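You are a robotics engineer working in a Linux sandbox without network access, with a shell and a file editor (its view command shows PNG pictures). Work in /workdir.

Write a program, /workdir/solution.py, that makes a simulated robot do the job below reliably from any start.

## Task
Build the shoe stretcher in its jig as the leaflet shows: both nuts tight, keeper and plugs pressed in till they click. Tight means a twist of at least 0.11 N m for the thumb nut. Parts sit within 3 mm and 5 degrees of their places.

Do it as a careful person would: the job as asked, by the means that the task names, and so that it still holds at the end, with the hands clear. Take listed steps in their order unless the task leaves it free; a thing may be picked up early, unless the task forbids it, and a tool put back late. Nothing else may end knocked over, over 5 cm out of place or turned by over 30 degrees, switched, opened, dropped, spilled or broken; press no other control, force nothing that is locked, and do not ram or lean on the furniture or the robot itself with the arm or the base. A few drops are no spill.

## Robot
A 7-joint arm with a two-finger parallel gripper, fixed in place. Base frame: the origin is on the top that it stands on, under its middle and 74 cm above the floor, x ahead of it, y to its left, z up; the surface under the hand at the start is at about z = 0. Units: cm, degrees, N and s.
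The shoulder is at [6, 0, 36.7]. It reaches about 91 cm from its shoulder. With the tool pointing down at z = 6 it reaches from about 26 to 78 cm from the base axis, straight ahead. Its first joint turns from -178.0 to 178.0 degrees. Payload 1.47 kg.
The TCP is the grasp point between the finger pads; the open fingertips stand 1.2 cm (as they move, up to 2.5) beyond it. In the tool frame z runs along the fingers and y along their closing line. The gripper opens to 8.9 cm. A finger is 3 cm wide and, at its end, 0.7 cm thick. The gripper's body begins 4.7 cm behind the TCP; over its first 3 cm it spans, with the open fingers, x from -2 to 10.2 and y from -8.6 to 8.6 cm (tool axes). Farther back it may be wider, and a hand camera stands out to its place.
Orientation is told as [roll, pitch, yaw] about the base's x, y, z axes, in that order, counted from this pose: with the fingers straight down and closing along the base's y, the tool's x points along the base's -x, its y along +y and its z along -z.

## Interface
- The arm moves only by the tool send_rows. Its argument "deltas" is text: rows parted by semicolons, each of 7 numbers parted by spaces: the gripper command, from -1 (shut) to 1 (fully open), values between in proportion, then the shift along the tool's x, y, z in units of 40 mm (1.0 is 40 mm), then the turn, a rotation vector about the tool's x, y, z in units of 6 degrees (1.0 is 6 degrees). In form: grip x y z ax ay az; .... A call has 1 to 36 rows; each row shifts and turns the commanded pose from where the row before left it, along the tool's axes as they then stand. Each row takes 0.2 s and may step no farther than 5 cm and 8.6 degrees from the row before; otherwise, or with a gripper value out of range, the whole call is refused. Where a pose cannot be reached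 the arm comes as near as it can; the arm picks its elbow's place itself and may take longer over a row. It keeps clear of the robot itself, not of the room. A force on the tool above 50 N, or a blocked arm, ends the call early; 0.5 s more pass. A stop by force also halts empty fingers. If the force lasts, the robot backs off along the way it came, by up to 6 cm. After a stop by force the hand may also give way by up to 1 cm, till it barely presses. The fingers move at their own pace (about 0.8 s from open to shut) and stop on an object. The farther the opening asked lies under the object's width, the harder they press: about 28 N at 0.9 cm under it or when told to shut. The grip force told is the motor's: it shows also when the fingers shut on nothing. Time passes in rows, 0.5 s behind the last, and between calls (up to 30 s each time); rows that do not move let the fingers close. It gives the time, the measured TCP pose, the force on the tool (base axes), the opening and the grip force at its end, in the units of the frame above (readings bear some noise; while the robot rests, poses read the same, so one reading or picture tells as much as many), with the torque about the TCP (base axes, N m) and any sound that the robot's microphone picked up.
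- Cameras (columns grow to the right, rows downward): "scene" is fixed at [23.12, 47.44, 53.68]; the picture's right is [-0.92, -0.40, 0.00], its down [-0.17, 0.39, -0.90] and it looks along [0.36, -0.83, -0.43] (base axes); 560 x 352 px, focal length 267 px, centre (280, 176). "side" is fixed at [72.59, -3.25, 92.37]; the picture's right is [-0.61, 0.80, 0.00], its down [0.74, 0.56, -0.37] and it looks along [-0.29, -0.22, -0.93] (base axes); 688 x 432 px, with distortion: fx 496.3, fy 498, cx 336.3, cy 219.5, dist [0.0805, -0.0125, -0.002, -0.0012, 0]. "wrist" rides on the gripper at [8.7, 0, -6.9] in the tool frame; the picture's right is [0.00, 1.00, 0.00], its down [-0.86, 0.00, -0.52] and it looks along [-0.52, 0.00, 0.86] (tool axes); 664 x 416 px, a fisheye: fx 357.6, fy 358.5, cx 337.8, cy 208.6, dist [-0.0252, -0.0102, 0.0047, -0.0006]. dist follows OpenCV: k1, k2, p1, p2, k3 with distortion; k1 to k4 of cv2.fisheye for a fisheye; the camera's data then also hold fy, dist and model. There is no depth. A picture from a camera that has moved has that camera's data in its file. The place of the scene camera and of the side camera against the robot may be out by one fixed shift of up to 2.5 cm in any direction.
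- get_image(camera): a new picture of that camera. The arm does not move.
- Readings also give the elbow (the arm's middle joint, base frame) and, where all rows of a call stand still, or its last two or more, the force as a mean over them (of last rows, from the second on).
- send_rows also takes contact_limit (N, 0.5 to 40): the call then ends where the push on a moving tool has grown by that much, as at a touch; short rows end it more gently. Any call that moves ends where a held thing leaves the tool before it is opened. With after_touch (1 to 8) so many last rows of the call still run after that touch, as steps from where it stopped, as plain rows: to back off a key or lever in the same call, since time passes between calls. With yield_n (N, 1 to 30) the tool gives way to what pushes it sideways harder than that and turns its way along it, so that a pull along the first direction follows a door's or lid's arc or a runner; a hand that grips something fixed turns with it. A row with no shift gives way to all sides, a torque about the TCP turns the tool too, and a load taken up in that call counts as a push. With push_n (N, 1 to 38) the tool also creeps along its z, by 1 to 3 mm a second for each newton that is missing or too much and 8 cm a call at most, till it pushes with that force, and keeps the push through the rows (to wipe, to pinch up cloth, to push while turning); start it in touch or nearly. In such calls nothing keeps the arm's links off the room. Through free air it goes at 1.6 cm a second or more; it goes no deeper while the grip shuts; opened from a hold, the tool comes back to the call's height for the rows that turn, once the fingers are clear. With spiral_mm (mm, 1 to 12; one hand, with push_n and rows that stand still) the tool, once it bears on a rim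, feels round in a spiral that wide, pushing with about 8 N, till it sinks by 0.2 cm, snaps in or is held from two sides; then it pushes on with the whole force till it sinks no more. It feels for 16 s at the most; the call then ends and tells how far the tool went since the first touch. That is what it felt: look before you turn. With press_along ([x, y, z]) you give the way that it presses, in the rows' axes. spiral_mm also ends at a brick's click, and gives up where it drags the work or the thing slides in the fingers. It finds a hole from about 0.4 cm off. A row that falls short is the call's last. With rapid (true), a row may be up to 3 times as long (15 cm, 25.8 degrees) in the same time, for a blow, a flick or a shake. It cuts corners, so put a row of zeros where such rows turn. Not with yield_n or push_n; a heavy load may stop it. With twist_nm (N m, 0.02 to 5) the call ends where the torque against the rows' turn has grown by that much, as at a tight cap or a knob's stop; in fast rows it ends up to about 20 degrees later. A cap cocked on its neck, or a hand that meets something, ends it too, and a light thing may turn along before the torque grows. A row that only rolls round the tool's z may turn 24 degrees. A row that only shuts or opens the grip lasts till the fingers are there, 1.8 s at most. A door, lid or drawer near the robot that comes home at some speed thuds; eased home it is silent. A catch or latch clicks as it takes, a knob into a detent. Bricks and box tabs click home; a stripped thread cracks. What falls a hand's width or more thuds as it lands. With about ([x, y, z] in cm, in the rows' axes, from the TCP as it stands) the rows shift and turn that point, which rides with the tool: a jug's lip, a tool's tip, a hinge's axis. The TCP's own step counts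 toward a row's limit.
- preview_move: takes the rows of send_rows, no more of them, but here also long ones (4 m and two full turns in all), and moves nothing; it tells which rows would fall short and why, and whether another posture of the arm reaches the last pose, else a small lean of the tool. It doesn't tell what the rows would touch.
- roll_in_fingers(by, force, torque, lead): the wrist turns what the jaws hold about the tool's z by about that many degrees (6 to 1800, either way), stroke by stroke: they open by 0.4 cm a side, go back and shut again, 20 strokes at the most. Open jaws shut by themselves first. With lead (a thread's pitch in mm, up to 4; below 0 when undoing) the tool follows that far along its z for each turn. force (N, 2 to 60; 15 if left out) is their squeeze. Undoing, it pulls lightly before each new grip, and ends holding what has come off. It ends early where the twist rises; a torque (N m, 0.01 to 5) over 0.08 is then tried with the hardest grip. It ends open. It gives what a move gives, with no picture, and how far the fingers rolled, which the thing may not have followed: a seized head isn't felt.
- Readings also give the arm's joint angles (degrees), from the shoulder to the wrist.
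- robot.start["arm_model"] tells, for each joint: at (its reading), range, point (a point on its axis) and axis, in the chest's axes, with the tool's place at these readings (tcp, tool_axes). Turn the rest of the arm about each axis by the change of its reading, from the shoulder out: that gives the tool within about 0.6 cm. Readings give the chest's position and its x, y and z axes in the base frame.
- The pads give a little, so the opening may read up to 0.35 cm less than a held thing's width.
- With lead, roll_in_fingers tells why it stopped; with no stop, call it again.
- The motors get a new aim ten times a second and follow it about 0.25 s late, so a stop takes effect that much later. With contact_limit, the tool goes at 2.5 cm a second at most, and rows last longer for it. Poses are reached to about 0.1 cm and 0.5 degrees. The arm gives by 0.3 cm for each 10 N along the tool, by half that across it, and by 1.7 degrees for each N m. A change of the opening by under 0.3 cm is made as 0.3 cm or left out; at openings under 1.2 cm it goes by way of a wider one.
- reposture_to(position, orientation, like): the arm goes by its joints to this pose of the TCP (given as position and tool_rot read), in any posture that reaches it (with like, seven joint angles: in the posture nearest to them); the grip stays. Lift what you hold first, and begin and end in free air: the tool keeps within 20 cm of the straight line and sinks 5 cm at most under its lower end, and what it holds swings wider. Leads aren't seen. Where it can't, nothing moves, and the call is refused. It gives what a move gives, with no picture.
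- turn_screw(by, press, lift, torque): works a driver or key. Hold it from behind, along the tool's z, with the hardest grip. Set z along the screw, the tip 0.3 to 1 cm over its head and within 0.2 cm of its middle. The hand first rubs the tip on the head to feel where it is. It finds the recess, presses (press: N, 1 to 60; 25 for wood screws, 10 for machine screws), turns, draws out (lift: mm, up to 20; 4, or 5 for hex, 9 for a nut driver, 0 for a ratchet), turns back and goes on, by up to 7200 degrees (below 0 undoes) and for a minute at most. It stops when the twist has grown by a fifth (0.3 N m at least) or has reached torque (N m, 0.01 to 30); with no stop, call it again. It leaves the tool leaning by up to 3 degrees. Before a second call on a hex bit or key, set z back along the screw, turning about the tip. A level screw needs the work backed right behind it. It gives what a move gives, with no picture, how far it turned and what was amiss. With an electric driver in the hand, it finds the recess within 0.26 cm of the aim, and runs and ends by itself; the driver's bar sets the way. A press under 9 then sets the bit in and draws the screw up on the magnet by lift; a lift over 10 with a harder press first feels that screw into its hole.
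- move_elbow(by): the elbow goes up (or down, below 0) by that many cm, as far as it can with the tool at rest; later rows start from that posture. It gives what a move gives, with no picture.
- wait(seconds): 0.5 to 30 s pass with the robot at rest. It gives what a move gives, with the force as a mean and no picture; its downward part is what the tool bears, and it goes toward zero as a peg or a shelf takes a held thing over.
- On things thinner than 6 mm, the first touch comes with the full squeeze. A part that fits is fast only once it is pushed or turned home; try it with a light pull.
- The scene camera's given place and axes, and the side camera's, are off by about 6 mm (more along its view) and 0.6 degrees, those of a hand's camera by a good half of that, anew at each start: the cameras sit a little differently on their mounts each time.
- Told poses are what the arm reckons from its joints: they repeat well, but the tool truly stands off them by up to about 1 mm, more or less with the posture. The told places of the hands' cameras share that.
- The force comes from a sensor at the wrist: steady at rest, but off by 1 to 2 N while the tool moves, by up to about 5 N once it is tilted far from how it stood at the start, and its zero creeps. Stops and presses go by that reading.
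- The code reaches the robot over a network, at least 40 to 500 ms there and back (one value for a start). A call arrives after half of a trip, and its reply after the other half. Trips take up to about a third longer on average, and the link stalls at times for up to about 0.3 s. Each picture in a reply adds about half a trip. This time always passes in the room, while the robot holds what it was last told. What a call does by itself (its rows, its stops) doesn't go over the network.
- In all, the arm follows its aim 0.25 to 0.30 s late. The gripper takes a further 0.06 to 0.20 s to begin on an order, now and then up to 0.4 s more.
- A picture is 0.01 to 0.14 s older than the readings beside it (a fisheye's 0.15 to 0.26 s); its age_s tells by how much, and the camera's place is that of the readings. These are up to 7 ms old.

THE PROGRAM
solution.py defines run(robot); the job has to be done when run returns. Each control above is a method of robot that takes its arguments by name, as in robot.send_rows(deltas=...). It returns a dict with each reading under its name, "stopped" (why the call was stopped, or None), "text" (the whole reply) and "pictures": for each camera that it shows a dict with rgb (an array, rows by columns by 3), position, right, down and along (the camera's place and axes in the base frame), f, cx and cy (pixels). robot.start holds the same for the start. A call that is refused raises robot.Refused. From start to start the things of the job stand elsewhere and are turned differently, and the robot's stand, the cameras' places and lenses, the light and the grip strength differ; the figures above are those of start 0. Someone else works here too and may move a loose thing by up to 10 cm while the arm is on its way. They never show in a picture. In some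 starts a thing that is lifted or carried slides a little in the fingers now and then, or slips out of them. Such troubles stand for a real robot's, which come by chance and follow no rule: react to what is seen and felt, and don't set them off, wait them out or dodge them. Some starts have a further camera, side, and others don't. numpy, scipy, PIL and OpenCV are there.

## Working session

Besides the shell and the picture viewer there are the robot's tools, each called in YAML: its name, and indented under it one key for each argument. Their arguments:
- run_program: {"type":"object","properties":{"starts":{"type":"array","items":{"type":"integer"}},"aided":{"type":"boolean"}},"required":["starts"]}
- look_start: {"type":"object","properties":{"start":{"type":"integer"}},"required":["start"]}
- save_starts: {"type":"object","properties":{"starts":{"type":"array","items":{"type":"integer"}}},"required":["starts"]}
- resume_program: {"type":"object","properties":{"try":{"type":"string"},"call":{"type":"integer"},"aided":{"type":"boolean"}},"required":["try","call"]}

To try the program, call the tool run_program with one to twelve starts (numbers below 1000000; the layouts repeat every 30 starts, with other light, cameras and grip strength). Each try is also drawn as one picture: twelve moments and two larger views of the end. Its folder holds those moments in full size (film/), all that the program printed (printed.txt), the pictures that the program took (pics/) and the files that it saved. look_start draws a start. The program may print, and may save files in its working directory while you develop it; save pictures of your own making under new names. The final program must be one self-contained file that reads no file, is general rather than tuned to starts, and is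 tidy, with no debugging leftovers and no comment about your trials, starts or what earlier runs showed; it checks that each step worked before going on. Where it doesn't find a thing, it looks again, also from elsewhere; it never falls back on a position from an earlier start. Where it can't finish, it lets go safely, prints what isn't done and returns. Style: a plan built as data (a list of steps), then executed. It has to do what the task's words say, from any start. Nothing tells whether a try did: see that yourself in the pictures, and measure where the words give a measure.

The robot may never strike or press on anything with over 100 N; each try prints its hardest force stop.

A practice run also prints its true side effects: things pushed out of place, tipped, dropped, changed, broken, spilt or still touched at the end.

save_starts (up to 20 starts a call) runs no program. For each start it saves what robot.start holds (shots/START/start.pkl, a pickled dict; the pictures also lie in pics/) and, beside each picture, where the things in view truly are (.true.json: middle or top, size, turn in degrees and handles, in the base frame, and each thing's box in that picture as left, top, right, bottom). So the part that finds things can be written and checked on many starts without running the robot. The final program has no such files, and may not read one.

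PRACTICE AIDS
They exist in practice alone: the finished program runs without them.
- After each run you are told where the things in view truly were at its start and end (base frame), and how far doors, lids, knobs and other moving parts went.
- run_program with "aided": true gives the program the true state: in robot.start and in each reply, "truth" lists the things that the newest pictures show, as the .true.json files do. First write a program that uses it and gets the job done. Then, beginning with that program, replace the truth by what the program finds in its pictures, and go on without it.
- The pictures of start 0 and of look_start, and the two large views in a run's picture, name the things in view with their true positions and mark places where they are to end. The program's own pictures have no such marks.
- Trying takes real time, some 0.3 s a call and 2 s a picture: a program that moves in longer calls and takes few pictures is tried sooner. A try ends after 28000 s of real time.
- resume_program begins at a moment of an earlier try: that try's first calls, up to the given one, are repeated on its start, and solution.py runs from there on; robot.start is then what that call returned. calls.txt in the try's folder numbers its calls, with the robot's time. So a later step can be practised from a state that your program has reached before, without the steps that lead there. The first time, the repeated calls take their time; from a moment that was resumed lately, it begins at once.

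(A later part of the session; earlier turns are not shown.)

run_program:
  starts: [100,101,102,103,104,105,106,107,108,109]

```text
start 100: the program ran to its end; ended at 1182 s after 437 calls; force stops 0; side effects: none; picture: runs/035_start100/film.png
truly, at the start (base frame, cm): toe half middle [30.4, 2.3, 2.2], turned -3.0 degrees; toe half middle [24.5, 10.7, 2.2], turned 4.0 degrees; heel block middle [16.6, -38.4, 2.3], turned -43.0 degrees; spreader spindle middle [22.1, -24.0, 2.7], turned 154.0 degrees; toe link middle [40.0, -34.0, 1.9], turned -90.0 degrees; brass keeper middle [40.8, -51.8, 0.9], turned -2.0 degrees; thumb nut middle [26.0, -45.6, 0.5], turned 142.0 degrees; bunion plug middle [32.6, 18.4, 1.0], turned 122.0 degrees; bunion plug middle [44.4, 0.4, 1.0], turned -11.0 degrees; thumb nut middle [24.5, -41.6, 0.5], turned -138.0 degrees; bunion plug middle [39.1, 15.3, 1.0], turned 41.0 degrees; bunion plug middle [46.7, 4.7, 1.0], turned 14.0 degrees; parts board middle [39.8, -25.2, 1.3], turned -90.0 degrees; leaflet middle [59.4, -18.0, 13.3], turned -90.0 degrees; sanding sleeve middle [27.5, -57.8, 2.5], turned -90.0 degrees; brass spacer middle [36.5, -56.0, 0.7], turned -90.0 degrees
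truly, at the end (base frame, cm): toe half middle [21.8, -25.7, 3.4], turned -90.0 degrees; toe half middle [27.2, -25.7, 3.4], turned -90.0 degrees; heel block middle [24.5, -6.1, 3.5], turned -90.0 degrees; spreader spindle middle [24.4, -9.2, 4.6], turned -90.0 degrees; toe link middle [24.4, -31.2, 4.2], turned -90.0 degrees; brass keeper middle [24.5, -7.0, 5.8], turned -90.0 degrees; thumb nut middle [22.2, -31.2, 4.9], turned 129.0 degrees; bunion plug middle [21.8, -27.8, 4.2], turned 18.0 degrees; bunion plug middle [27.1, -27.8, 4.2], turned -40.0 degrees; thumb nut middle [26.7, -31.2, 4.9], turned -139.0 degrees; bunion plug middle [26.6, -22.6, 5.5], turned -38.0 degrees; bunion plug middle [22.3, -22.6, 5.5], turned -140.0 degrees; parts board middle [39.8, -25.2, 1.3], turned -90.0 degrees; sanding sleeve middle [27.5, -57.8, 2.5], turned -90.0 degrees; brass spacer middle [36.5, -56.0, 0.7], turned -90.0 degrees; leaflet middle [59.4, -18.0, 13.3], turned -90.0 degrees
The shoe stretcher is built.

start 101: the program ran to its end; ended at 1229 s after 435 calls; force stops 0; side effects: none; picture: runs/035_start101/film.png
truly, at the start (base frame, cm): toe half middle [24.6, 8.1, 2.2], turned 51.0 degrees; toe half middle [18.8, 17.2, 2.2], turned 38.0 degrees; heel block middle [48.5, -33.6, 2.3], turned -138.0 degrees; spreader spindle middle [41.6, -4.1, 3.0], turned -45.0 degrees; toe link middle [55.9, -13.4, 1.9], turned -45.0 degrees; brass keeper middle [54.9, -4.8, 1.3], turned -46.0 degrees; thumb nut middle [38.3, -7.8, 0.5], turned -131.0 degrees; bunion plug middle [36.3, 9.1, 1.8], turned -170.0 degrees; bunion plug middle [69.9, -11.8, 1.0], turned 44.0 degrees; thumb nut middle [51.5, -26.0, 0.5], turned 133.0 degrees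; bunion plug middle [47.1, 1.7, 2.1], turned -45.0 degrees; bunion plug middle [38.4, -19.6, 2.2], turned 170.0 degrees; parts board middle [49.5, -7.4, 1.3], turned -45.0 degrees; leaflet middle [58.2, 11.6, 13.3], turned -45.0 degrees; brass spacer middle [68.9, -31.5, 0.7], turned -45.0 degrees; sanding sleeve middle [63.9, -39.1, 2.5], turned -45.0 degrees
truly, at the end (base frame, cm): toe half middle [37.1, -20.4, 3.4], turned -46.0 degrees; toe half middle [40.9, -16.7, 3.4], turned -45.0 degrees; heel block middle [25.2, -4.7, 3.5], turned -44.0 degrees; spreader spindle middle [27.4, -6.9, 4.6], turned -45.0 degrees; toe link middle [42.9, -22.4, 4.2], turned -45.0 degrees; brass keeper middle [25.9, -5.3, 5.8], turned 135.0 degrees; thumb nut middle [41.3, -24.1, 4.9], turned -178.0 degrees; bunion plug middle [35.3, -17.9, 5.5], turned 150.0 degrees; bunion plug middle [38.4, -14.9, 5.6], turned 31.0 degrees; thumb nut middle [44.5, -21.0, 4.9], turned 124.0 degrees; bunion plug middle [38.6, -21.9, 4.2], turned -71.0 degrees; bunion plug middle [42.4, -18.3, 4.1], turned 163.0 degrees; parts board middle [49.5, -7.4, 1.3], turned -45.0 degrees; sanding sleeve middle [63.9, -39.1, 2.5], turned -45.0 degrees; brass spacer middle [68.9, -31.5, 0.7], turned -45.0 degrees; leaflet middle [58.2, 11.6, 13.3], turned -45.0 degrees
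The shoe stretcher is built.

start 102: the program ran to its end; ended at 1607 s after 604 calls; force stops 0; side effects: none; picture: runs/035_start102/film.png
truly, at the start (base frame, cm): toe half middle [24.4, 5.9, 2.2], turned 7.0 degrees; toe half middle [31.2, 13.9, 2.2], turned 10.0 degrees; heel block middle [26.7, -42.3, 2.3], turned 176.0 degrees; spreader spindle middle [36.6, -20.1, 3.0], turned -91.0 degrees; toe link middle [39.7, -36.8, 1.9], turned -91.0 degrees; brass keeper middle [16.4, -36.8, 0.9], turned 143.0 degrees; thumb nut middle [12.6, -27.1, 0.5], turned -177.0 degrees; bunion plug middle [28.8, -26.7, 2.2], turned 32.0 degrees; bunion plug middle [46.6, -13.1, 1.8], turned -74.0 degrees; thumb nut middle [45.6, -43.8, 1.3], turned -11.0 degrees; bunion plug middle [45.0, -28.8, 1.8], turned -60.0 degrees; bunion plug middle [22.8, -22.1, 2.2], turned 94.0 degrees; leaflet middle [59.4, -18.0, 13.3], turned -90.0 degrees; parts board middle [39.7, -28.1, 1.3], turned -91.0 degrees
truly, at the end (base frame, cm): toe half middle [21.8, -25.7, 3.4], turned -90.0 degrees; toe half middle [27.2, -25.7, 3.4], turned -90.0 degrees; heel block middle [24.5, -6.1, 3.5], turned -89.0 degrees; spreader spindle middle [24.5, -9.2, 4.6], turned -90.0 degrees; toe link middle [24.5, -31.2, 4.2], turned -89.0 degrees; brass keeper middle [24.5, -7.0, 5.8], turned -89.0 degrees; thumb nut middle [22.2, -31.2, 4.9], turned -123.0 degrees; bunion plug middle [27.1, -27.8, 4.2], turned 37.0 degrees; bunion plug middle [26.7, -22.6, 5.5], turned 33.0 degrees; thumb nut middle [26.7, -31.2, 4.9], turned -35.0 degrees; bunion plug middle [21.9, -27.8, 4.1], turned -77.0 degrees; bunion plug middle [22.3, -22.6, 5.5], turned 141.0 degrees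; parts board middle [39.7, -28.1, 1.3], turned -91.0 degrees; sanding sleeve middle [27.5, -57.8, 2.5], turned -90.0 degrees; brass spacer middle [36.5, -56.0, 0.7], turned -90.0 degrees; leaflet middle [59.4, -18.0, 13.3], turned -90.0 degrees
The shoe stretcher is built.

start 103: the program ran to its end; ended at 1290 s after 491 calls; force stops 0; side effects: none; picture: runs/035_start103/film.png
truly, at the start (base frame, cm): toe half middle [12.2, 33.2, 2.2], turned 81.0 degrees; toe half middle [1.3, 34.8, 2.2], turned 112.0 degrees; heel block middle [56.8, 5.6, 2.3], turned 116.0 degrees; spreader spindle middle [32.1, 35.7, 3.0], turned 0.0 degrees; toe link middle [48.8, 39.3, 1.9], turned 0.0 degrees; brass keeper middle [54.3, 27.5, 0.9], turned 45.0 degrees; thumb nut middle [53.0, 57.2, 0.5], turned -80.0 degrees; bunion plug middle [17.9, 32.4, 1.0], turned 175.0 degrees; bunion plug middle [45.2, 40.3, 1.8], turned -96.0 degrees; thumb nut middle [56.4, 52.5, 0.5], turned -46.0 degrees; bunion plug middle [42.3, 22.9, 2.2], turned -119.0 degrees; bunion plug middle [38.1, 28.3, 2.2], turned 126.0 degrees; leaflet middle [28.5, 59.1, 13.3], turned 1.0 degrees; parts board middle [40.1, 39.0, 1.3], turned 0.0 degrees
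truly, at the end (base frame, cm): toe half middle [40.8, 21.8, 3.4], turned 0.0 degrees; toe half middle [40.7, 27.1, 3.4], turned 0.0 degrees; heel block middle [21.2, 24.5, 3.5], turned 0.0 degrees; spreader spindle middle [24.3, 24.5, 4.6], turned 0.0 degrees; toe link middle [46.3, 24.5, 4.2], turned 1.0 degrees; brass keeper middle [22.1, 24.5, 5.8], turned -180.0 degrees; thumb nut middle [50.1, 55.9, 0.8], turned 126.0 degrees; bunion plug middle [17.9, 32.4, 1.0], turned 175.0 degrees; bunion plug middle [60.5, 13.9, 1.0], turned -127.0 degrees; thumb nut middle [46.3, 26.6, 4.9], turned -65.0 degrees; bunion plug middle [52.4, 11.9, 1.0], turned -138.0 degrees; bunion plug middle [46.4, 9.9, 1.0], turned 105.0 degrees; parts board middle [40.1, 39.0, 1.3], turned 0.0 degrees; leaflet middle [19.8, 58.3, 13.3], turned -5.0 degrees; brass spacer middle [71.0, 36.5, 0.7], turned 0.0 degrees; knurled nut middle [76.5, 43.0, 0.7], turned 0.0 degrees
Stopped: no way to take the thumb nut. Not done: right nut, left instep plug, right instep plug, left front plug, right front plug.

start 104: the program ran to its end; ended at 1456 s after 488 calls; force stops 0; side effects: none; picture: runs/035_start104/film.png
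truly, at the start (base frame, cm): toe half middle [22.4, 65.2, 2.2], turned 0.0 degrees; toe half middle [23.2, 71.3, 2.2], turned 5.0 degrees; heel block middle [16.9, 18.2, 2.3], turned 20.0 degrees; spreader spindle middle [26.2, 46.0, 2.7], turned -10.0 degrees; toe link middle [40.0, 31.0, 1.9], turned -90.0 degrees; brass keeper middle [27.0, 21.1, 0.9], turned -73.0 degrees; thumb nut middle [23.4, 25.8, 0.5], turned 120.0 degrees; bunion plug middle [45.1, 69.3, 1.0], turned -47.0 degrees; bunion plug middle [44.5, 53.1, 2.1], turned -90.0 degrees; thumb nut middle [42.3, 38.9, 1.3], turned 176.0 degrees; bunion plug middle [46.0, 16.8, 1.0], turned -3.0 degrees; bunion plug middle [38.0, 59.4, 1.8], turned -47.0 degrees; brass spacer middle [29.4, 17.1, 0.7], turned -64.0 degrees; parts board middle [39.7, 39.7, 1.3], turned -90.0 degrees
truly, at the end (base frame, cm): toe half middle [21.8, 39.2, 3.4], turned -90.0 degrees; toe half middle [27.1, 39.2, 3.4], turned -90.0 degrees; heel block middle [24.5, 58.8, 3.5], turned -89.0 degrees; spreader spindle middle [24.5, 55.7, 4.6], turned -90.0 degrees; toe link middle [24.5, 33.6, 4.2], turned -90.0 degrees; brass keeper middle [24.5, 57.9, 5.8], turned 91.0 degrees; thumb nut middle [22.4, 33.6, 4.9], turned 129.0 degrees; bunion plug middle [26.6, 42.3, 5.6], turned -103.0 degrees; bunion plug middle [21.9, 37.0, 4.1], turned -76.0 degrees; thumb nut middle [26.6, 33.7, 4.9], turned 169.0 degrees; bunion plug middle [22.3, 42.2, 5.6], turned 48.0 degrees; bunion plug middle [27.0, 37.1, 4.1], turned -55.0 degrees; parts board middle [39.8, 39.8, 1.3], turned -90.0 degrees; brass spacer middle [29.4, 17.1, 0.7], turned -64.0 degrees; sanding sleeve middle [27.5, 7.2, 2.5], turned -90.0 degrees; leaflet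 middle [58.4, 45.4, 13.3], turned -92.0 degrees
The shoe stretcher is built.

start 105: the program ran to its end; ended at 2630 s after 1037 calls; force stops 0; side effects: none; picture: runs/035_start105/film.png
truly, at the start (base frame, cm): toe half middle [6.3, 27.4, 2.2], turned 88.0 degrees; toe half middle [-1.4, 37.1, 2.2], turned 96.0 degrees; heel block middle [53.0, 17.4, 2.3], turned -95.0 degrees; spreader spindle middle [27.3, 36.5, 3.0], turned 0.0 degrees; toe link middle [44.0, 40.0, 1.9], turned 0.0 degrees; brass keeper middle [50.9, 42.3, 1.7], turned -49.0 degrees; thumb nut middle [45.6, 33.7, 1.3], turned 155.0 degrees; bunion plug middle [22.3, 31.9, 1.1], turned 167.0 degrees; bunion plug middle [36.1, 25.7, 2.2], turned 8.0 degrees; thumb nut middle [61.4, 42.6, 0.5], turned -93.0 degrees; bunion plug middle [13.7, 38.4, 1.8], turned 33.0 degrees; bunion plug middle [60.5, 30.7, 1.0], turned -167.0 degrees; leaflet middle [24.4, 58.9, 13.3], turned 3.0 degrees; parts board middle [35.3, 39.7, 1.3], turned 0.0 degrees
truly, at the end (base frame, cm): toe half middle [35.8, 21.8, 3.4], turned 0.0 degrees; toe half middle [35.8, 27.2, 3.4], turned 0.0 degrees; heel block middle [16.2, 24.5, 3.5], turned 0.0 degrees; spreader spindle middle [19.4, 24.5, 4.6], turned 0.0 degrees; toe link middle [38.9, 24.6, 4.2], turned 179.0 degrees; brass keeper middle [17.1, 24.5, 5.8], turned 0.0 degrees; thumb nut middle [48.2, 38.1, 1.3], turned 150.0 degrees; bunion plug middle [22.3, 31.9, 1.1], turned 167.0 degrees; bunion plug middle [49.4, 7.8, 1.0], turned -15.0 degrees; thumb nut middle [61.4, 42.6, 0.5], turned -93.0 degrees; bunion plug middle [13.7, 38.4, 1.8], turned 33.0 degrees; bunion plug middle [60.5, 30.7, 1.0], turned -167.0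 degrees; parts board middle [35.3, 39.7, 1.3], turned 0.0 degrees; sanding sleeve middle [67.8, 27.5, 2.5], turned 0.0 degrees; brass spacer middle [66.0, 36.5, 0.7], turned 0.0 degrees; rubber drum middle [76.5, 25.5, 2.5], turned 0.0 degrees
Stopped: no toe link to be found. Not done: toe link, left nut, right nut, left instep plug, right instep plug, left front plug, right front plug.

start 106: the program ran to its end; ended at 4082 s after 1710 calls; force stops 0; side effects: none; picture: runs/035_start106/film.png
truly, at the start (base frame, cm): toe half middle [29.3, 68.5, 2.2], turned -5.0 degrees; toe half middle [35.9, 77.9, 2.2], turned 16.0 degrees; heel block middle [5.9, 23.4, 2.3], turned -90.0 degrees; spreader spindle middle [36.3, 48.5, 3.0], turned -91.0 degrees; toe link middle [39.4, 31.7, 1.9], turned -91.0 degrees; brass keeper middle [38.0, 13.4, 0.9], turned -158.0 degrees; thumb nut middle [44.1, 14.3, 0.5], turned -148.0 degrees; bunion plug middle [42.9, 60.5, 1.8], turned 114.0 degrees; bunion plug middle [47.1, 72.2, 1.0], turned -13.0 degrees; thumb nut middle [44.2, 40.4, 1.3], turned 129.0 degrees; bunion plug middle [28.3, 34.3, 2.2], turned 178.0 degrees; bunion plug middle [43.5, 69.4, 1.0], turned -114.0 degrees; knurled nut middle [43.0, 3.5, 0.7], turned -90.0 degrees; steel flange middle [40.0, -6.5, 2.0], turned -90.0 degrees; brass spacer middle [36.4, 11.1, 0.7], turned -106.0 degrees; knurled nut middle [35.5, 2.0, 0.7], turned -90.0 degrees
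truly, at the end (base frame, cm): toe half middle [21.9, 39.2, 3.4], turned -90.0 degrees; toe half middle [27.1, 39.2, 3.4], turned -90.0 degrees; heel block middle [24.4, 58.8, 3.5], turned -89.0 degrees; spreader spindle middle [24.5, 55.7, 4.6], turned -90.0 degrees; toe link middle [24.5, 33.6, 4.2], turned -90.0 degrees; brass keeper middle [24.4, 57.9, 5.8], turned -89.0 degrees; thumb nut middle [22.4, 33.6, 4.9], turned -66.0 degrees; bunion plug middle [21.9, 37.0, 4.1], turned -105.0 degrees; bunion plug middle [26.6, 42.2, 5.5], turned -18.0 degrees; thumb nut middle [26.6, 33.6, 4.9], turned 132.0 degrees; bunion plug middle [27.0, 37.0, 4.1], turned -81.0 degrees; bunion plug middle [22.3, 42.2, 5.5], turned -27.0 degrees; parts board middle [39.4, 40.5, 1.3], turned -91.0 degrees; brass spacer middle [36.3, 11.3, 0.7], turned -103.0 degrees; sanding sleeve middle [27.5, 7.2, 2.5], turned -90.0 degrees; leaflet middle [58.8, 46.6, 13.3], turned -93.0 degrees
The shoe stretcher is built.

start 107: the program ran to its end; ended at 1715 s after 555 calls; force stops 0; side effects: none; picture: runs/035_start107/film.png
truly, at the start (base frame, cm): toe half middle [31.0, 1.6, 2.2], turned 4.0 degrees; toe half middle [26.3, 10.2, 2.2], turned 15.0 degrees; heel block middle [6.7, -52.3, 2.3], turned -173.0 degrees; spreader spindle middle [20.9, -22.1, 2.7], turned 4.0 degrees; toe link middle [35.0, -34.0, 1.9], turned -90.0 degrees; brass keeper middle [36.6, -51.1, 0.9], turned -42.0 degrees; thumb nut middle [41.3, -32.6, 1.3], turned 57.0 degrees; bunion plug middle [27.2, 19.7, 1.0], turned 122.0 degrees; bunion plug middle [38.9, 12.1, 1.0], turned 168.0 degrees; thumb nut middle [10.0, -39.0, 0.5], turned -21.0 degrees; bunion plug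 middle [34.7, -28.9, 1.8], turned -19.0 degrees; bunion plug middle [11.9, -31.4, 1.0], turned -101.0 degrees; sanding sleeve middle [22.5, -57.8, 2.5], turned -90.0 degrees; parts board middle [34.8, -25.2, 1.3], turned -90.0 degrees; brass spacer middle [31.5, -56.0, 0.7], turned -90.0 degrees; rubber drum middle [20.5, -66.5, 2.5], turned -90.0 degrees
truly, at the end (base frame, cm): toe half middle [16.7, -25.7, 3.4], turned -90.0 degrees; toe half middle [22.2, -25.7, 3.4], turned -90.0 degrees; heel block middle [19.5, -6.1, 3.5], turned -90.0 degrees; spreader spindle middle [19.5, -9.2, 4.6], turned -90.0 degrees; toe link middle [19.5, -31.2, 4.2], turned -89.0 degrees; brass keeper middle [19.5, -7.0, 5.8], turned -89.0 degrees; thumb nut middle [17.2, -31.3, 4.9], turned 67.0 degrees; bunion plug middle [22.1, -27.9, 4.2], turned 95.0 degrees; bunion plug middle [21.6, -22.6, 5.6], turned 94.0 degrees; thumb nut middle [21.7, -31.2, 4.9], turned -10.0 degrees; bunion plug middle [16.8, -27.9, 4.1], turned 109.0 degrees; bunion plug middle [17.2, -22.7, 5.5], turned 81.0 degrees; parts board middle [34.8, -25.2, 1.3], turned -90.0 degrees; sanding sleeve middle [22.5, -57.8, 2.5], turned -90.0 degrees; brass spacer middle [31.5, -56.0, 0.7], turned -90.0 degrees; leaflet middle [54.4, -18.0, 13.3], turned -90.0 degrees
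The shoe stretcher is built.

start 108: the program ran to its end; ended at 1313 s after 480 calls; force stops 0; side effects: none; picture: runs/035_start108/film.png
truly, at the start (base frame, cm): toe half middle [67.9, -27.1, 2.2], turned -80.0 degrees; toe half middle [79.5, -22.9, 2.2], turned -61.0 degrees; heel block middle [19.0, -25.6, 2.3], turned -130.0 degrees; spreader spindle middle [48.5, -37.0, 3.0], turned -179.0 degrees; toe link middle [31.8, -40.7, 1.9], turned -179.0 degrees; brass keeper middle [27.6, -18.3, 0.9], turned -41.0 degrees; thumb nut middle [39.3, -42.9, 1.3], turned 45.0 degrees; bunion plug middle [35.3, -43.3, 1.8], turned 81.0 degrees; bunion plug middle [68.8, -45.8, 1.0], turned 7.0 degrees; thumb nut middle [23.8, -40.3, 1.3], turned -151.0 degrees; bunion plug middle [45.3, -23.0, 2.2], turned -69.0 degrees; bunion plug middle [18.3, -40.8, 1.0], turned 31.0 degrees; sanding sleeve middle [7.2, -27.5, 2.5], turned -180.0 degrees; parts board middle [40.6, -40.3, 1.3], turned -179.0 degrees; brass spacer middle [9.0, -36.5, 0.7], turned 180.0 degrees; rubber drum middle [-1.5, -25.5, 2.5], turned -180.0 degrees
truly, at the end (base frame, cm): toe half middle [39.2, -21.8, 3.4], turned 180.0 degrees; toe half middle [39.2, -27.1, 3.4], turned -180.0 degrees; heel block middle [58.8, -24.5, 3.5], turned -179.0 degrees; spreader spindle middle [55.7, -24.5, 4.6], turned 180.0 degrees; toe link middle [33.5, -24.4, 4.2], turned 180.0 degrees; brass keeper middle [57.9, -24.5, 5.8], turned 2.0 degrees; thumb nut middle [33.6, -22.3, 4.9], turned 54.0 degrees; bunion plug middle [42.2, -22.3, 5.6], turned 101.0 degrees; bunion plug middle [42.2, -26.6, 5.5], turned 9.0 degrees; thumb nut middle [33.6, -26.6, 4.9], turned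 -139.0 degrees; bunion plug middle [37.0, -27.0, 4.1], turned -81.0 degrees; bunion plug middle [37.0, -21.9, 4.1], turned 57.0 degrees; parts board middle [40.6, -40.3, 1.3], turned -179.0 degrees; sanding sleeve middle [7.2, -27.5, 2.5], turned -180.0 degrees; brass spacer middle [9.0, -36.5, 0.7], turned 180.0 degrees; leaflet middle [47.0, -59.4, 13.3], turned 180.0 degrees
The shoe stretcher is built.

start 109: the program ran to its end; ended at 1220 s after 420 calls; force stops 0; side effects: none; picture: runs/035_start109/film.png
truly, at the start (base frame, cm): toe half middle [14.3, 29.6, 2.2], turned 96.0 degrees; toe half middle [5.6, 34.8, 2.2], turned 98.0 degrees; heel block middle [69.4, 48.1, 2.3], turned -137.0 degrees; spreader spindle middle [32.3, 36.5, 3.0], turned 0.0 degrees; toe link middle [49.0, 40.0, 1.9], turned 0.0 degrees; brass keeper middle [65.5, 32.8, 0.9], turned -129.0 degrees; thumb nut middle [47.9, 32.3, 0.9], turned 153.0 degrees; bunion plug middle [44.9, 43.6, 1.8], turned 110.0 degrees; bunion plug middle [53.2, 42.6, 1.8], turned 19.0 degrees; thumb nut middle [48.8, 10.9, 0.5], turned 151.0 degrees; bunion plug middle [57.1, 31.2, 1.0], turned -33.0 degrees; bunion plug middle [16.3, 44.1, 1.0], turned -162.0 degrees; leaflet middle [31.7, 57.9, 13.3], turned 0.0 degrees; parts board middle [40.3, 39.7, 1.3], turned 0.0 degrees
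truly, at the end (base frame, cm): toe half middle [40.7, 21.8, 3.4], turned -1.0 degrees; toe half middle [40.7, 27.1, 3.4], turned 0.0 degrees; heel block middle [21.3, 24.5, 3.5], turned 0.0 degrees; spreader spindle middle [24.2, 24.4, 4.6], turned 0.0 degrees; toe link middle [46.2, 24.5, 4.2], turned 1.0 degrees; brass keeper middle [22.2, 24.5, 5.8], turned -180.0 degrees; thumb nut middle [46.2, 26.6, 4.9], turned -179.0 degrees; bunion plug middle [37.7, 22.3, 5.5], turned 96.0 degrees; bunion plug middle [42.9, 21.9, 4.1], turned 7.0 degrees; thumb nut middle [46.3, 22.2, 4.9], turned 156.0 degrees; bunion plug middle [42.8, 27.0, 4.1], turned -29.0 degrees; bunion plug middle [37.6, 26.7, 5.5], turned 156.0 degrees; parts board middle [40.3, 39.7, 1.3], turned 0.0 degrees; sanding sleeve middle [72.8, 27.5, 2.5], turned 0.0 degrees; leaflet middle [31.7, 57.9, 13.3], turned 0.0 degrees; brass spacer middle [71.0, 36.5, 0.7], turned 0.0 degrees
The shoe stretcher is built.
```

```bash
cd /workdir; ls runs/035_start103 runs/035_start103/film; ls runs/035_start103/pics | wc -l; head -5 runs/035_start103/calls.txt | cut -c1-200
```

```text
runs/035_start103:
calls.txt
film
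film.png
pics
printed.txt
solution.py

runs/035_start103/film:
00_0s.png
01_46s.png
02_93s.png
03_146s.png
04_210s.png
05_291s.png
06_402s.png
07_558s.png
08_806s.png
09_945s.png
10_1116s.png
11_1290s.png
258
1 1.3 s send_rows
2 3.6 s send_rows
3 3.9 s get_image
4 8.2 s send_rows
5 8.4 s get_image
```

View /workdir/runs/035_start103/film.png

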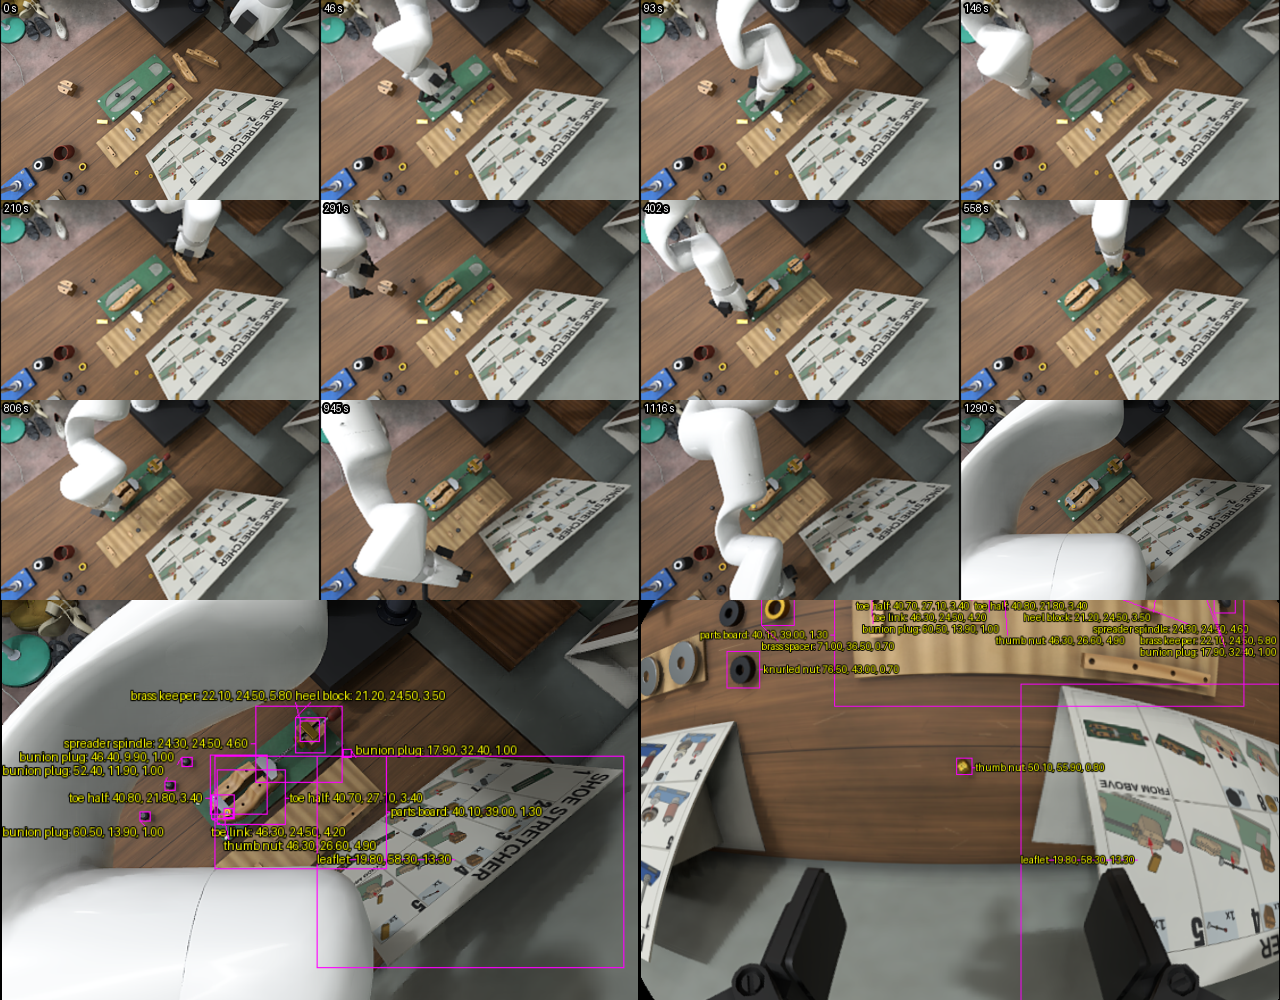

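```bash
cd /workdir/dev; awk '$2>780 && $2<1000' ../runs/035_start103/calls.txt | cut -c1-120 | awk '{printf "%s ", $0; if (NR%4==0) print ""}' | head -40; ./mk
```

```text
300 805.8 s roll_in_fingers 301 806.8 s send_rows 302 826.5 s roll_in_fingers 303 827.5 s send_rows 
304 839.0 s roll_in_fingers 305 840.2 s send_rows 306 841.2 s send_rows 307 843.0 s send_rows 
308 844.2 s send_rows 309 844.5 s get_image 310 850.3 s send_rows 311 850.6 s get_image 
312 859.1 s send_rows 313 860.7 s send_rows 314 860.9 s get_image 315 866.6 s send_rows 
316 866.9 s get_image 317 871.9 s send_rows 318 880.1 s send_rows 319 886.1 s send_rows 
320 886.3 s get_image 321 887.7 s send_rows 322 889.1 s send_rows 323 890.3 s send_rows 
324 891.8 s send_rows 325 894.5 s reposture_to 326 896.1 s send_rows 327 904.1 s send_rows 
328 910.6 s send_rows 329 910.9 s get_image 330 912.3 s send_rows 331 914.9 s reposture_to 
332 919.9 s send_rows 333 920.1 s get_image 334 924.6 s send_rows 335 924.9 s get_image 
336 930.7 s send_rows 337 931.0 s get_image 338 936.8 s send_rows 339 944.8 s send_rows 
340 951.8 s send_rows 341 952.0 s get_image 342 953.5 s send_rows 343 954.9 s send_rows 
344 956.3 s send_rows 345 957.4 s send_rows 346 958.8 s send_rows 347 960.4 s reposture_to 
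348 961.6 s send_rows 349 963.5 s send_rows 350 965.9 s reposture_to 351 967.6 s send_rows 
352 975.7 s send_rows 353 980.6 s send_rows 354 980.9 s get_image 355 982.3 s send_rows 
356 984.3 s reposture_to 357 989.2 s send_rows 358 989.5 s get_image 359 994.0 s send_rows 
360 994.3 s get_image 361 996.9 s send_rows 362 997.1 s get_image 
```

run_program:
  starts: [103,105,106]
  aided: true

```text
start 103: the program ran to its end; ended at 1345 s after 475 calls; force stops 0; side effects: none; picture: runs/036_start103/film.png
truly, at the start (base frame, cm): toe half middle [12.2, 33.2, 2.2], turned 81.0 degrees; toe half middle [1.3, 34.8, 2.2], turned 112.0 degrees; heel block middle [56.8, 5.6, 2.3], turned 116.0 degrees; spreader spindle middle [32.1, 35.7, 3.0], turned 0.0 degrees; toe link middle [48.8, 39.3, 1.9], turned 0.0 degrees; brass keeper middle [54.3, 27.5, 0.9], turned 45.0 degrees; thumb nut middle [53.0, 57.2, 0.5], turned -80.0 degrees; bunion plug middle [17.9, 32.4, 1.0], turned 175.0 degrees; bunion plug middle [45.2, 40.3, 1.8], turned -96.0 degrees; thumb nut middle [56.4, 52.5, 0.5], turned -46.0 degrees; bunion plug middle [42.3, 22.9, 2.2], turned -119.0 degrees; bunion plug middle [38.1, 28.3, 2.2], turned 126.0 degrees; leaflet middle [28.5, 59.1, 13.3], turned 1.0 degrees; parts board middle [40.1, 39.0, 1.3], turned 0.0 degrees
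truly, at the end (base frame, cm): toe half middle [40.7, 21.8, 3.4], turned 0.0 degrees; toe half middle [40.7, 27.1, 3.4], turned 0.0 degrees; heel block middle [21.2, 24.4, 3.5], turned 1.0 degrees; spreader spindle middle [24.2, 24.4, 4.6], turned 0.0 degrees; toe link middle [46.3, 24.5, 4.2], turned 1.0 degrees; brass keeper middle [22.1, 24.4, 5.8], turned 1.0 degrees; thumb nut middle [46.2, 22.3, 4.9], turned -66.0 degrees; bunion plug middle [42.8, 27.0, 4.1], turned 98.0 degrees; bunion plug middle [37.6, 26.6, 5.5], turned -100.0 degrees; thumb nut middle [46.2, 26.6, 4.9], turned -61.0 degrees; bunion plug middle [42.8, 21.9, 4.1], turned 46.0 degrees; bunion plug middle [37.6, 22.3, 5.5], turned 113.0 degrees; parts board middle [40.1, 39.0, 1.3], turned 0.0 degrees; sanding sleeve middle [72.8, 27.5, 2.5], turned 0.0 degrees; brass spacer middle [71.0, 36.5, 0.7], turned 0.0 degrees; leaflet middle [27.7, 58.9, 13.3], turned 0.0 degrees
The shoe stretcher is built.

start 105: the program ran to its end; ended at 1524 s after 587 calls; force stops 0; side effects: none; picture: runs/036_start105/film.png
truly, at the start (base frame, cm): toe half middle [6.3, 27.4, 2.2], turned 88.0 degrees; toe half middle [-1.4, 37.1, 2.2], turned 96.0 degrees; heel block middle [53.0, 17.4, 2.3], turned -95.0 degrees; spreader spindle middle [27.3, 36.5, 3.0], turned 0.0 degrees; toe link middle [44.0, 40.0, 1.9], turned 0.0 degrees; brass keeper middle [50.9, 42.3, 1.7], turned -49.0 degrees; thumb nut middle [45.6, 33.7, 1.3], turned 155.0 degrees; bunion plug middle [22.3, 31.9, 1.1], turned 167.0 degrees; bunion plug middle [36.1, 25.7, 2.2], turned 8.0 degrees; thumb nut middle [61.4, 42.6, 0.5], turned -93.0 degrees; bunion plug middle [13.7, 38.4, 1.8], turned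 33.0 degrees; bunion plug middle [60.5, 30.7, 1.0], turned -167.0 degrees; leaflet middle [24.4, 58.9, 13.3], turned 3.0 degrees; parts board middle [35.3, 39.7, 1.3], turned 0.0 degrees
truly, at the end (base frame, cm): toe half middle [35.7, 21.7, 3.4], turned 0.0 degrees; toe half middle [35.7, 27.1, 3.4], turned 0.0 degrees; heel block middle [16.2, 24.6, 3.5], turned 0.0 degrees; spreader spindle middle [19.2, 24.5, 4.6], turned -1.0 degrees; toe link middle [41.2, 24.4, 4.2], turned 0.0 degrees; brass keeper middle [17.1, 24.6, 5.8], turned 0.0 degrees; thumb nut middle [41.2, 22.2, 4.9], turned 130.0 degrees; bunion plug middle [37.8, 21.8, 4.2], turned -115.0 degrees; bunion plug middle [37.8, 27.0, 4.2], turned 4.0 degrees; thumb nut middle [41.3, 26.6, 4.9], turned -106.0 degrees; bunion plug middle [32.7, 26.6, 5.6], turned -1.0 degrees; bunion plug middle [32.6, 22.2, 5.6], turned -163.0 degrees; parts board middle [35.3, 39.7, 1.3], turned 0.0 degrees; sanding sleeve middle [67.8, 27.5, 2.5], turned 0.0 degrees; brass spacer middle [66.0, 36.5, 0.7], turned 0.0 degrees; leaflet middle [24.4, 58.9, 13.3], turned 3.0 degrees
The shoe stretcher is built.

start 106: the program ran to its end; ended at 1478 s after 509 calls; force stops 0; side effects: none; picture: runs/036_start106/film.png
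truly, at the start (base frame, cm): toe half middle [29.3, 68.5, 2.2], turned -5.0 degrees; toe half middle [35.9, 77.9, 2.2], turned 16.0 degrees; heel block middle [5.9, 23.4, 2.3], turned -90.0 degrees; spreader spindle middle [36.3, 48.5, 3.0], turned -91.0 degrees; toe link middle [39.4, 31.7, 1.9], turned -91.0 degrees; brass keeper middle [38.0, 13.4, 0.9], turned -158.0 degrees; thumb nut middle [44.1, 14.3, 0.5], turned -148.0 degrees; bunion plug middle [42.9, 60.5, 1.8], turned 114.0 degrees; bunion plug middle [47.1, 72.2, 1.0], turned -13.0 degrees; thumb nut middle [44.2, 40.4, 1.3], turned 129.0 degrees; bunion plug middle [28.3, 34.3, 2.2], turned 178.0 degrees; bunion plug middle [43.5, 69.4, 1.0], turned -114.0 degrees; knurled nut middle [43.0, 3.5, 0.7], turned -90.0 degrees; steel flange middle [40.0, -6.5, 2.0], turned -90.0 degrees; brass spacer middle [36.4, 11.1, 0.7], turned -106.0 degrees; knurled nut middle [35.5, 2.0, 0.7], turned -90.0 degrees
truly, at the end (base frame, cm): toe half middle [21.8, 39.2, 3.4], turned -90.0 degrees; toe half middle [27.1, 39.2, 3.4], turned -90.0 degrees; heel block middle [24.4, 58.7, 3.5], turned -90.0 degrees; spreader spindle middle [24.4, 55.7, 4.6], turned -90.0 degrees; toe link middle [24.4, 33.6, 4.2], turned -90.0 degrees; brass keeper middle [24.5, 57.8, 5.8], turned -90.0 degrees; thumb nut middle [22.3, 33.6, 4.9], turned -107.0 degrees; bunion plug middle [21.9, 37.0, 4.1], turned -110.0 degrees; bunion plug middle [26.6, 42.2, 5.5], turned 12.0 degrees; thumb nut middle [26.6, 33.6, 4.9], turned 124.0 degrees; bunion plug middle [27.0, 37.0, 4.1], turned 180.0 degrees; bunion plug middle [22.3, 42.2, 5.5], turned -32.0 degrees; parts board middle [39.4, 40.5, 1.3], turned -91.0 degrees; sanding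 sleeve middle [27.5, 7.2, 2.5], turned -90.0 degrees; brass spacer middle [36.4, 11.1, 0.7], turned -106.0 degrees; leaflet middle [58.8, 46.6, 13.3], turned -93.0 degrees
The shoe stretcher is built.
```

```bash
cd /workdir; wc -l dev/src/*.py; md5sum dev/final_v1.py; cat dev/src/*.py | md5sum
```

```text
   120 dev/src/00_head.py
    65 dev/src/10_arm.py
   188 dev/src/20_view.py
    97 dev/src/30_jig.py
   169 dev/src/35_shapes.py
   163 dev/src/40_space.py
   448 dev/src/45_find.py
   229 dev/src/50_hand.py
   157 dev/src/55_bench.py
   216 dev/src/60_grasp.py
   148 dev/src/70_eye.py
   502 dev/src/80_build.py
  2502 total
87df66f0fae424b03325e67184fa3b6f  dev/final_v1.py
87df66f0fae424b03325e67184fa3b6f  -
```

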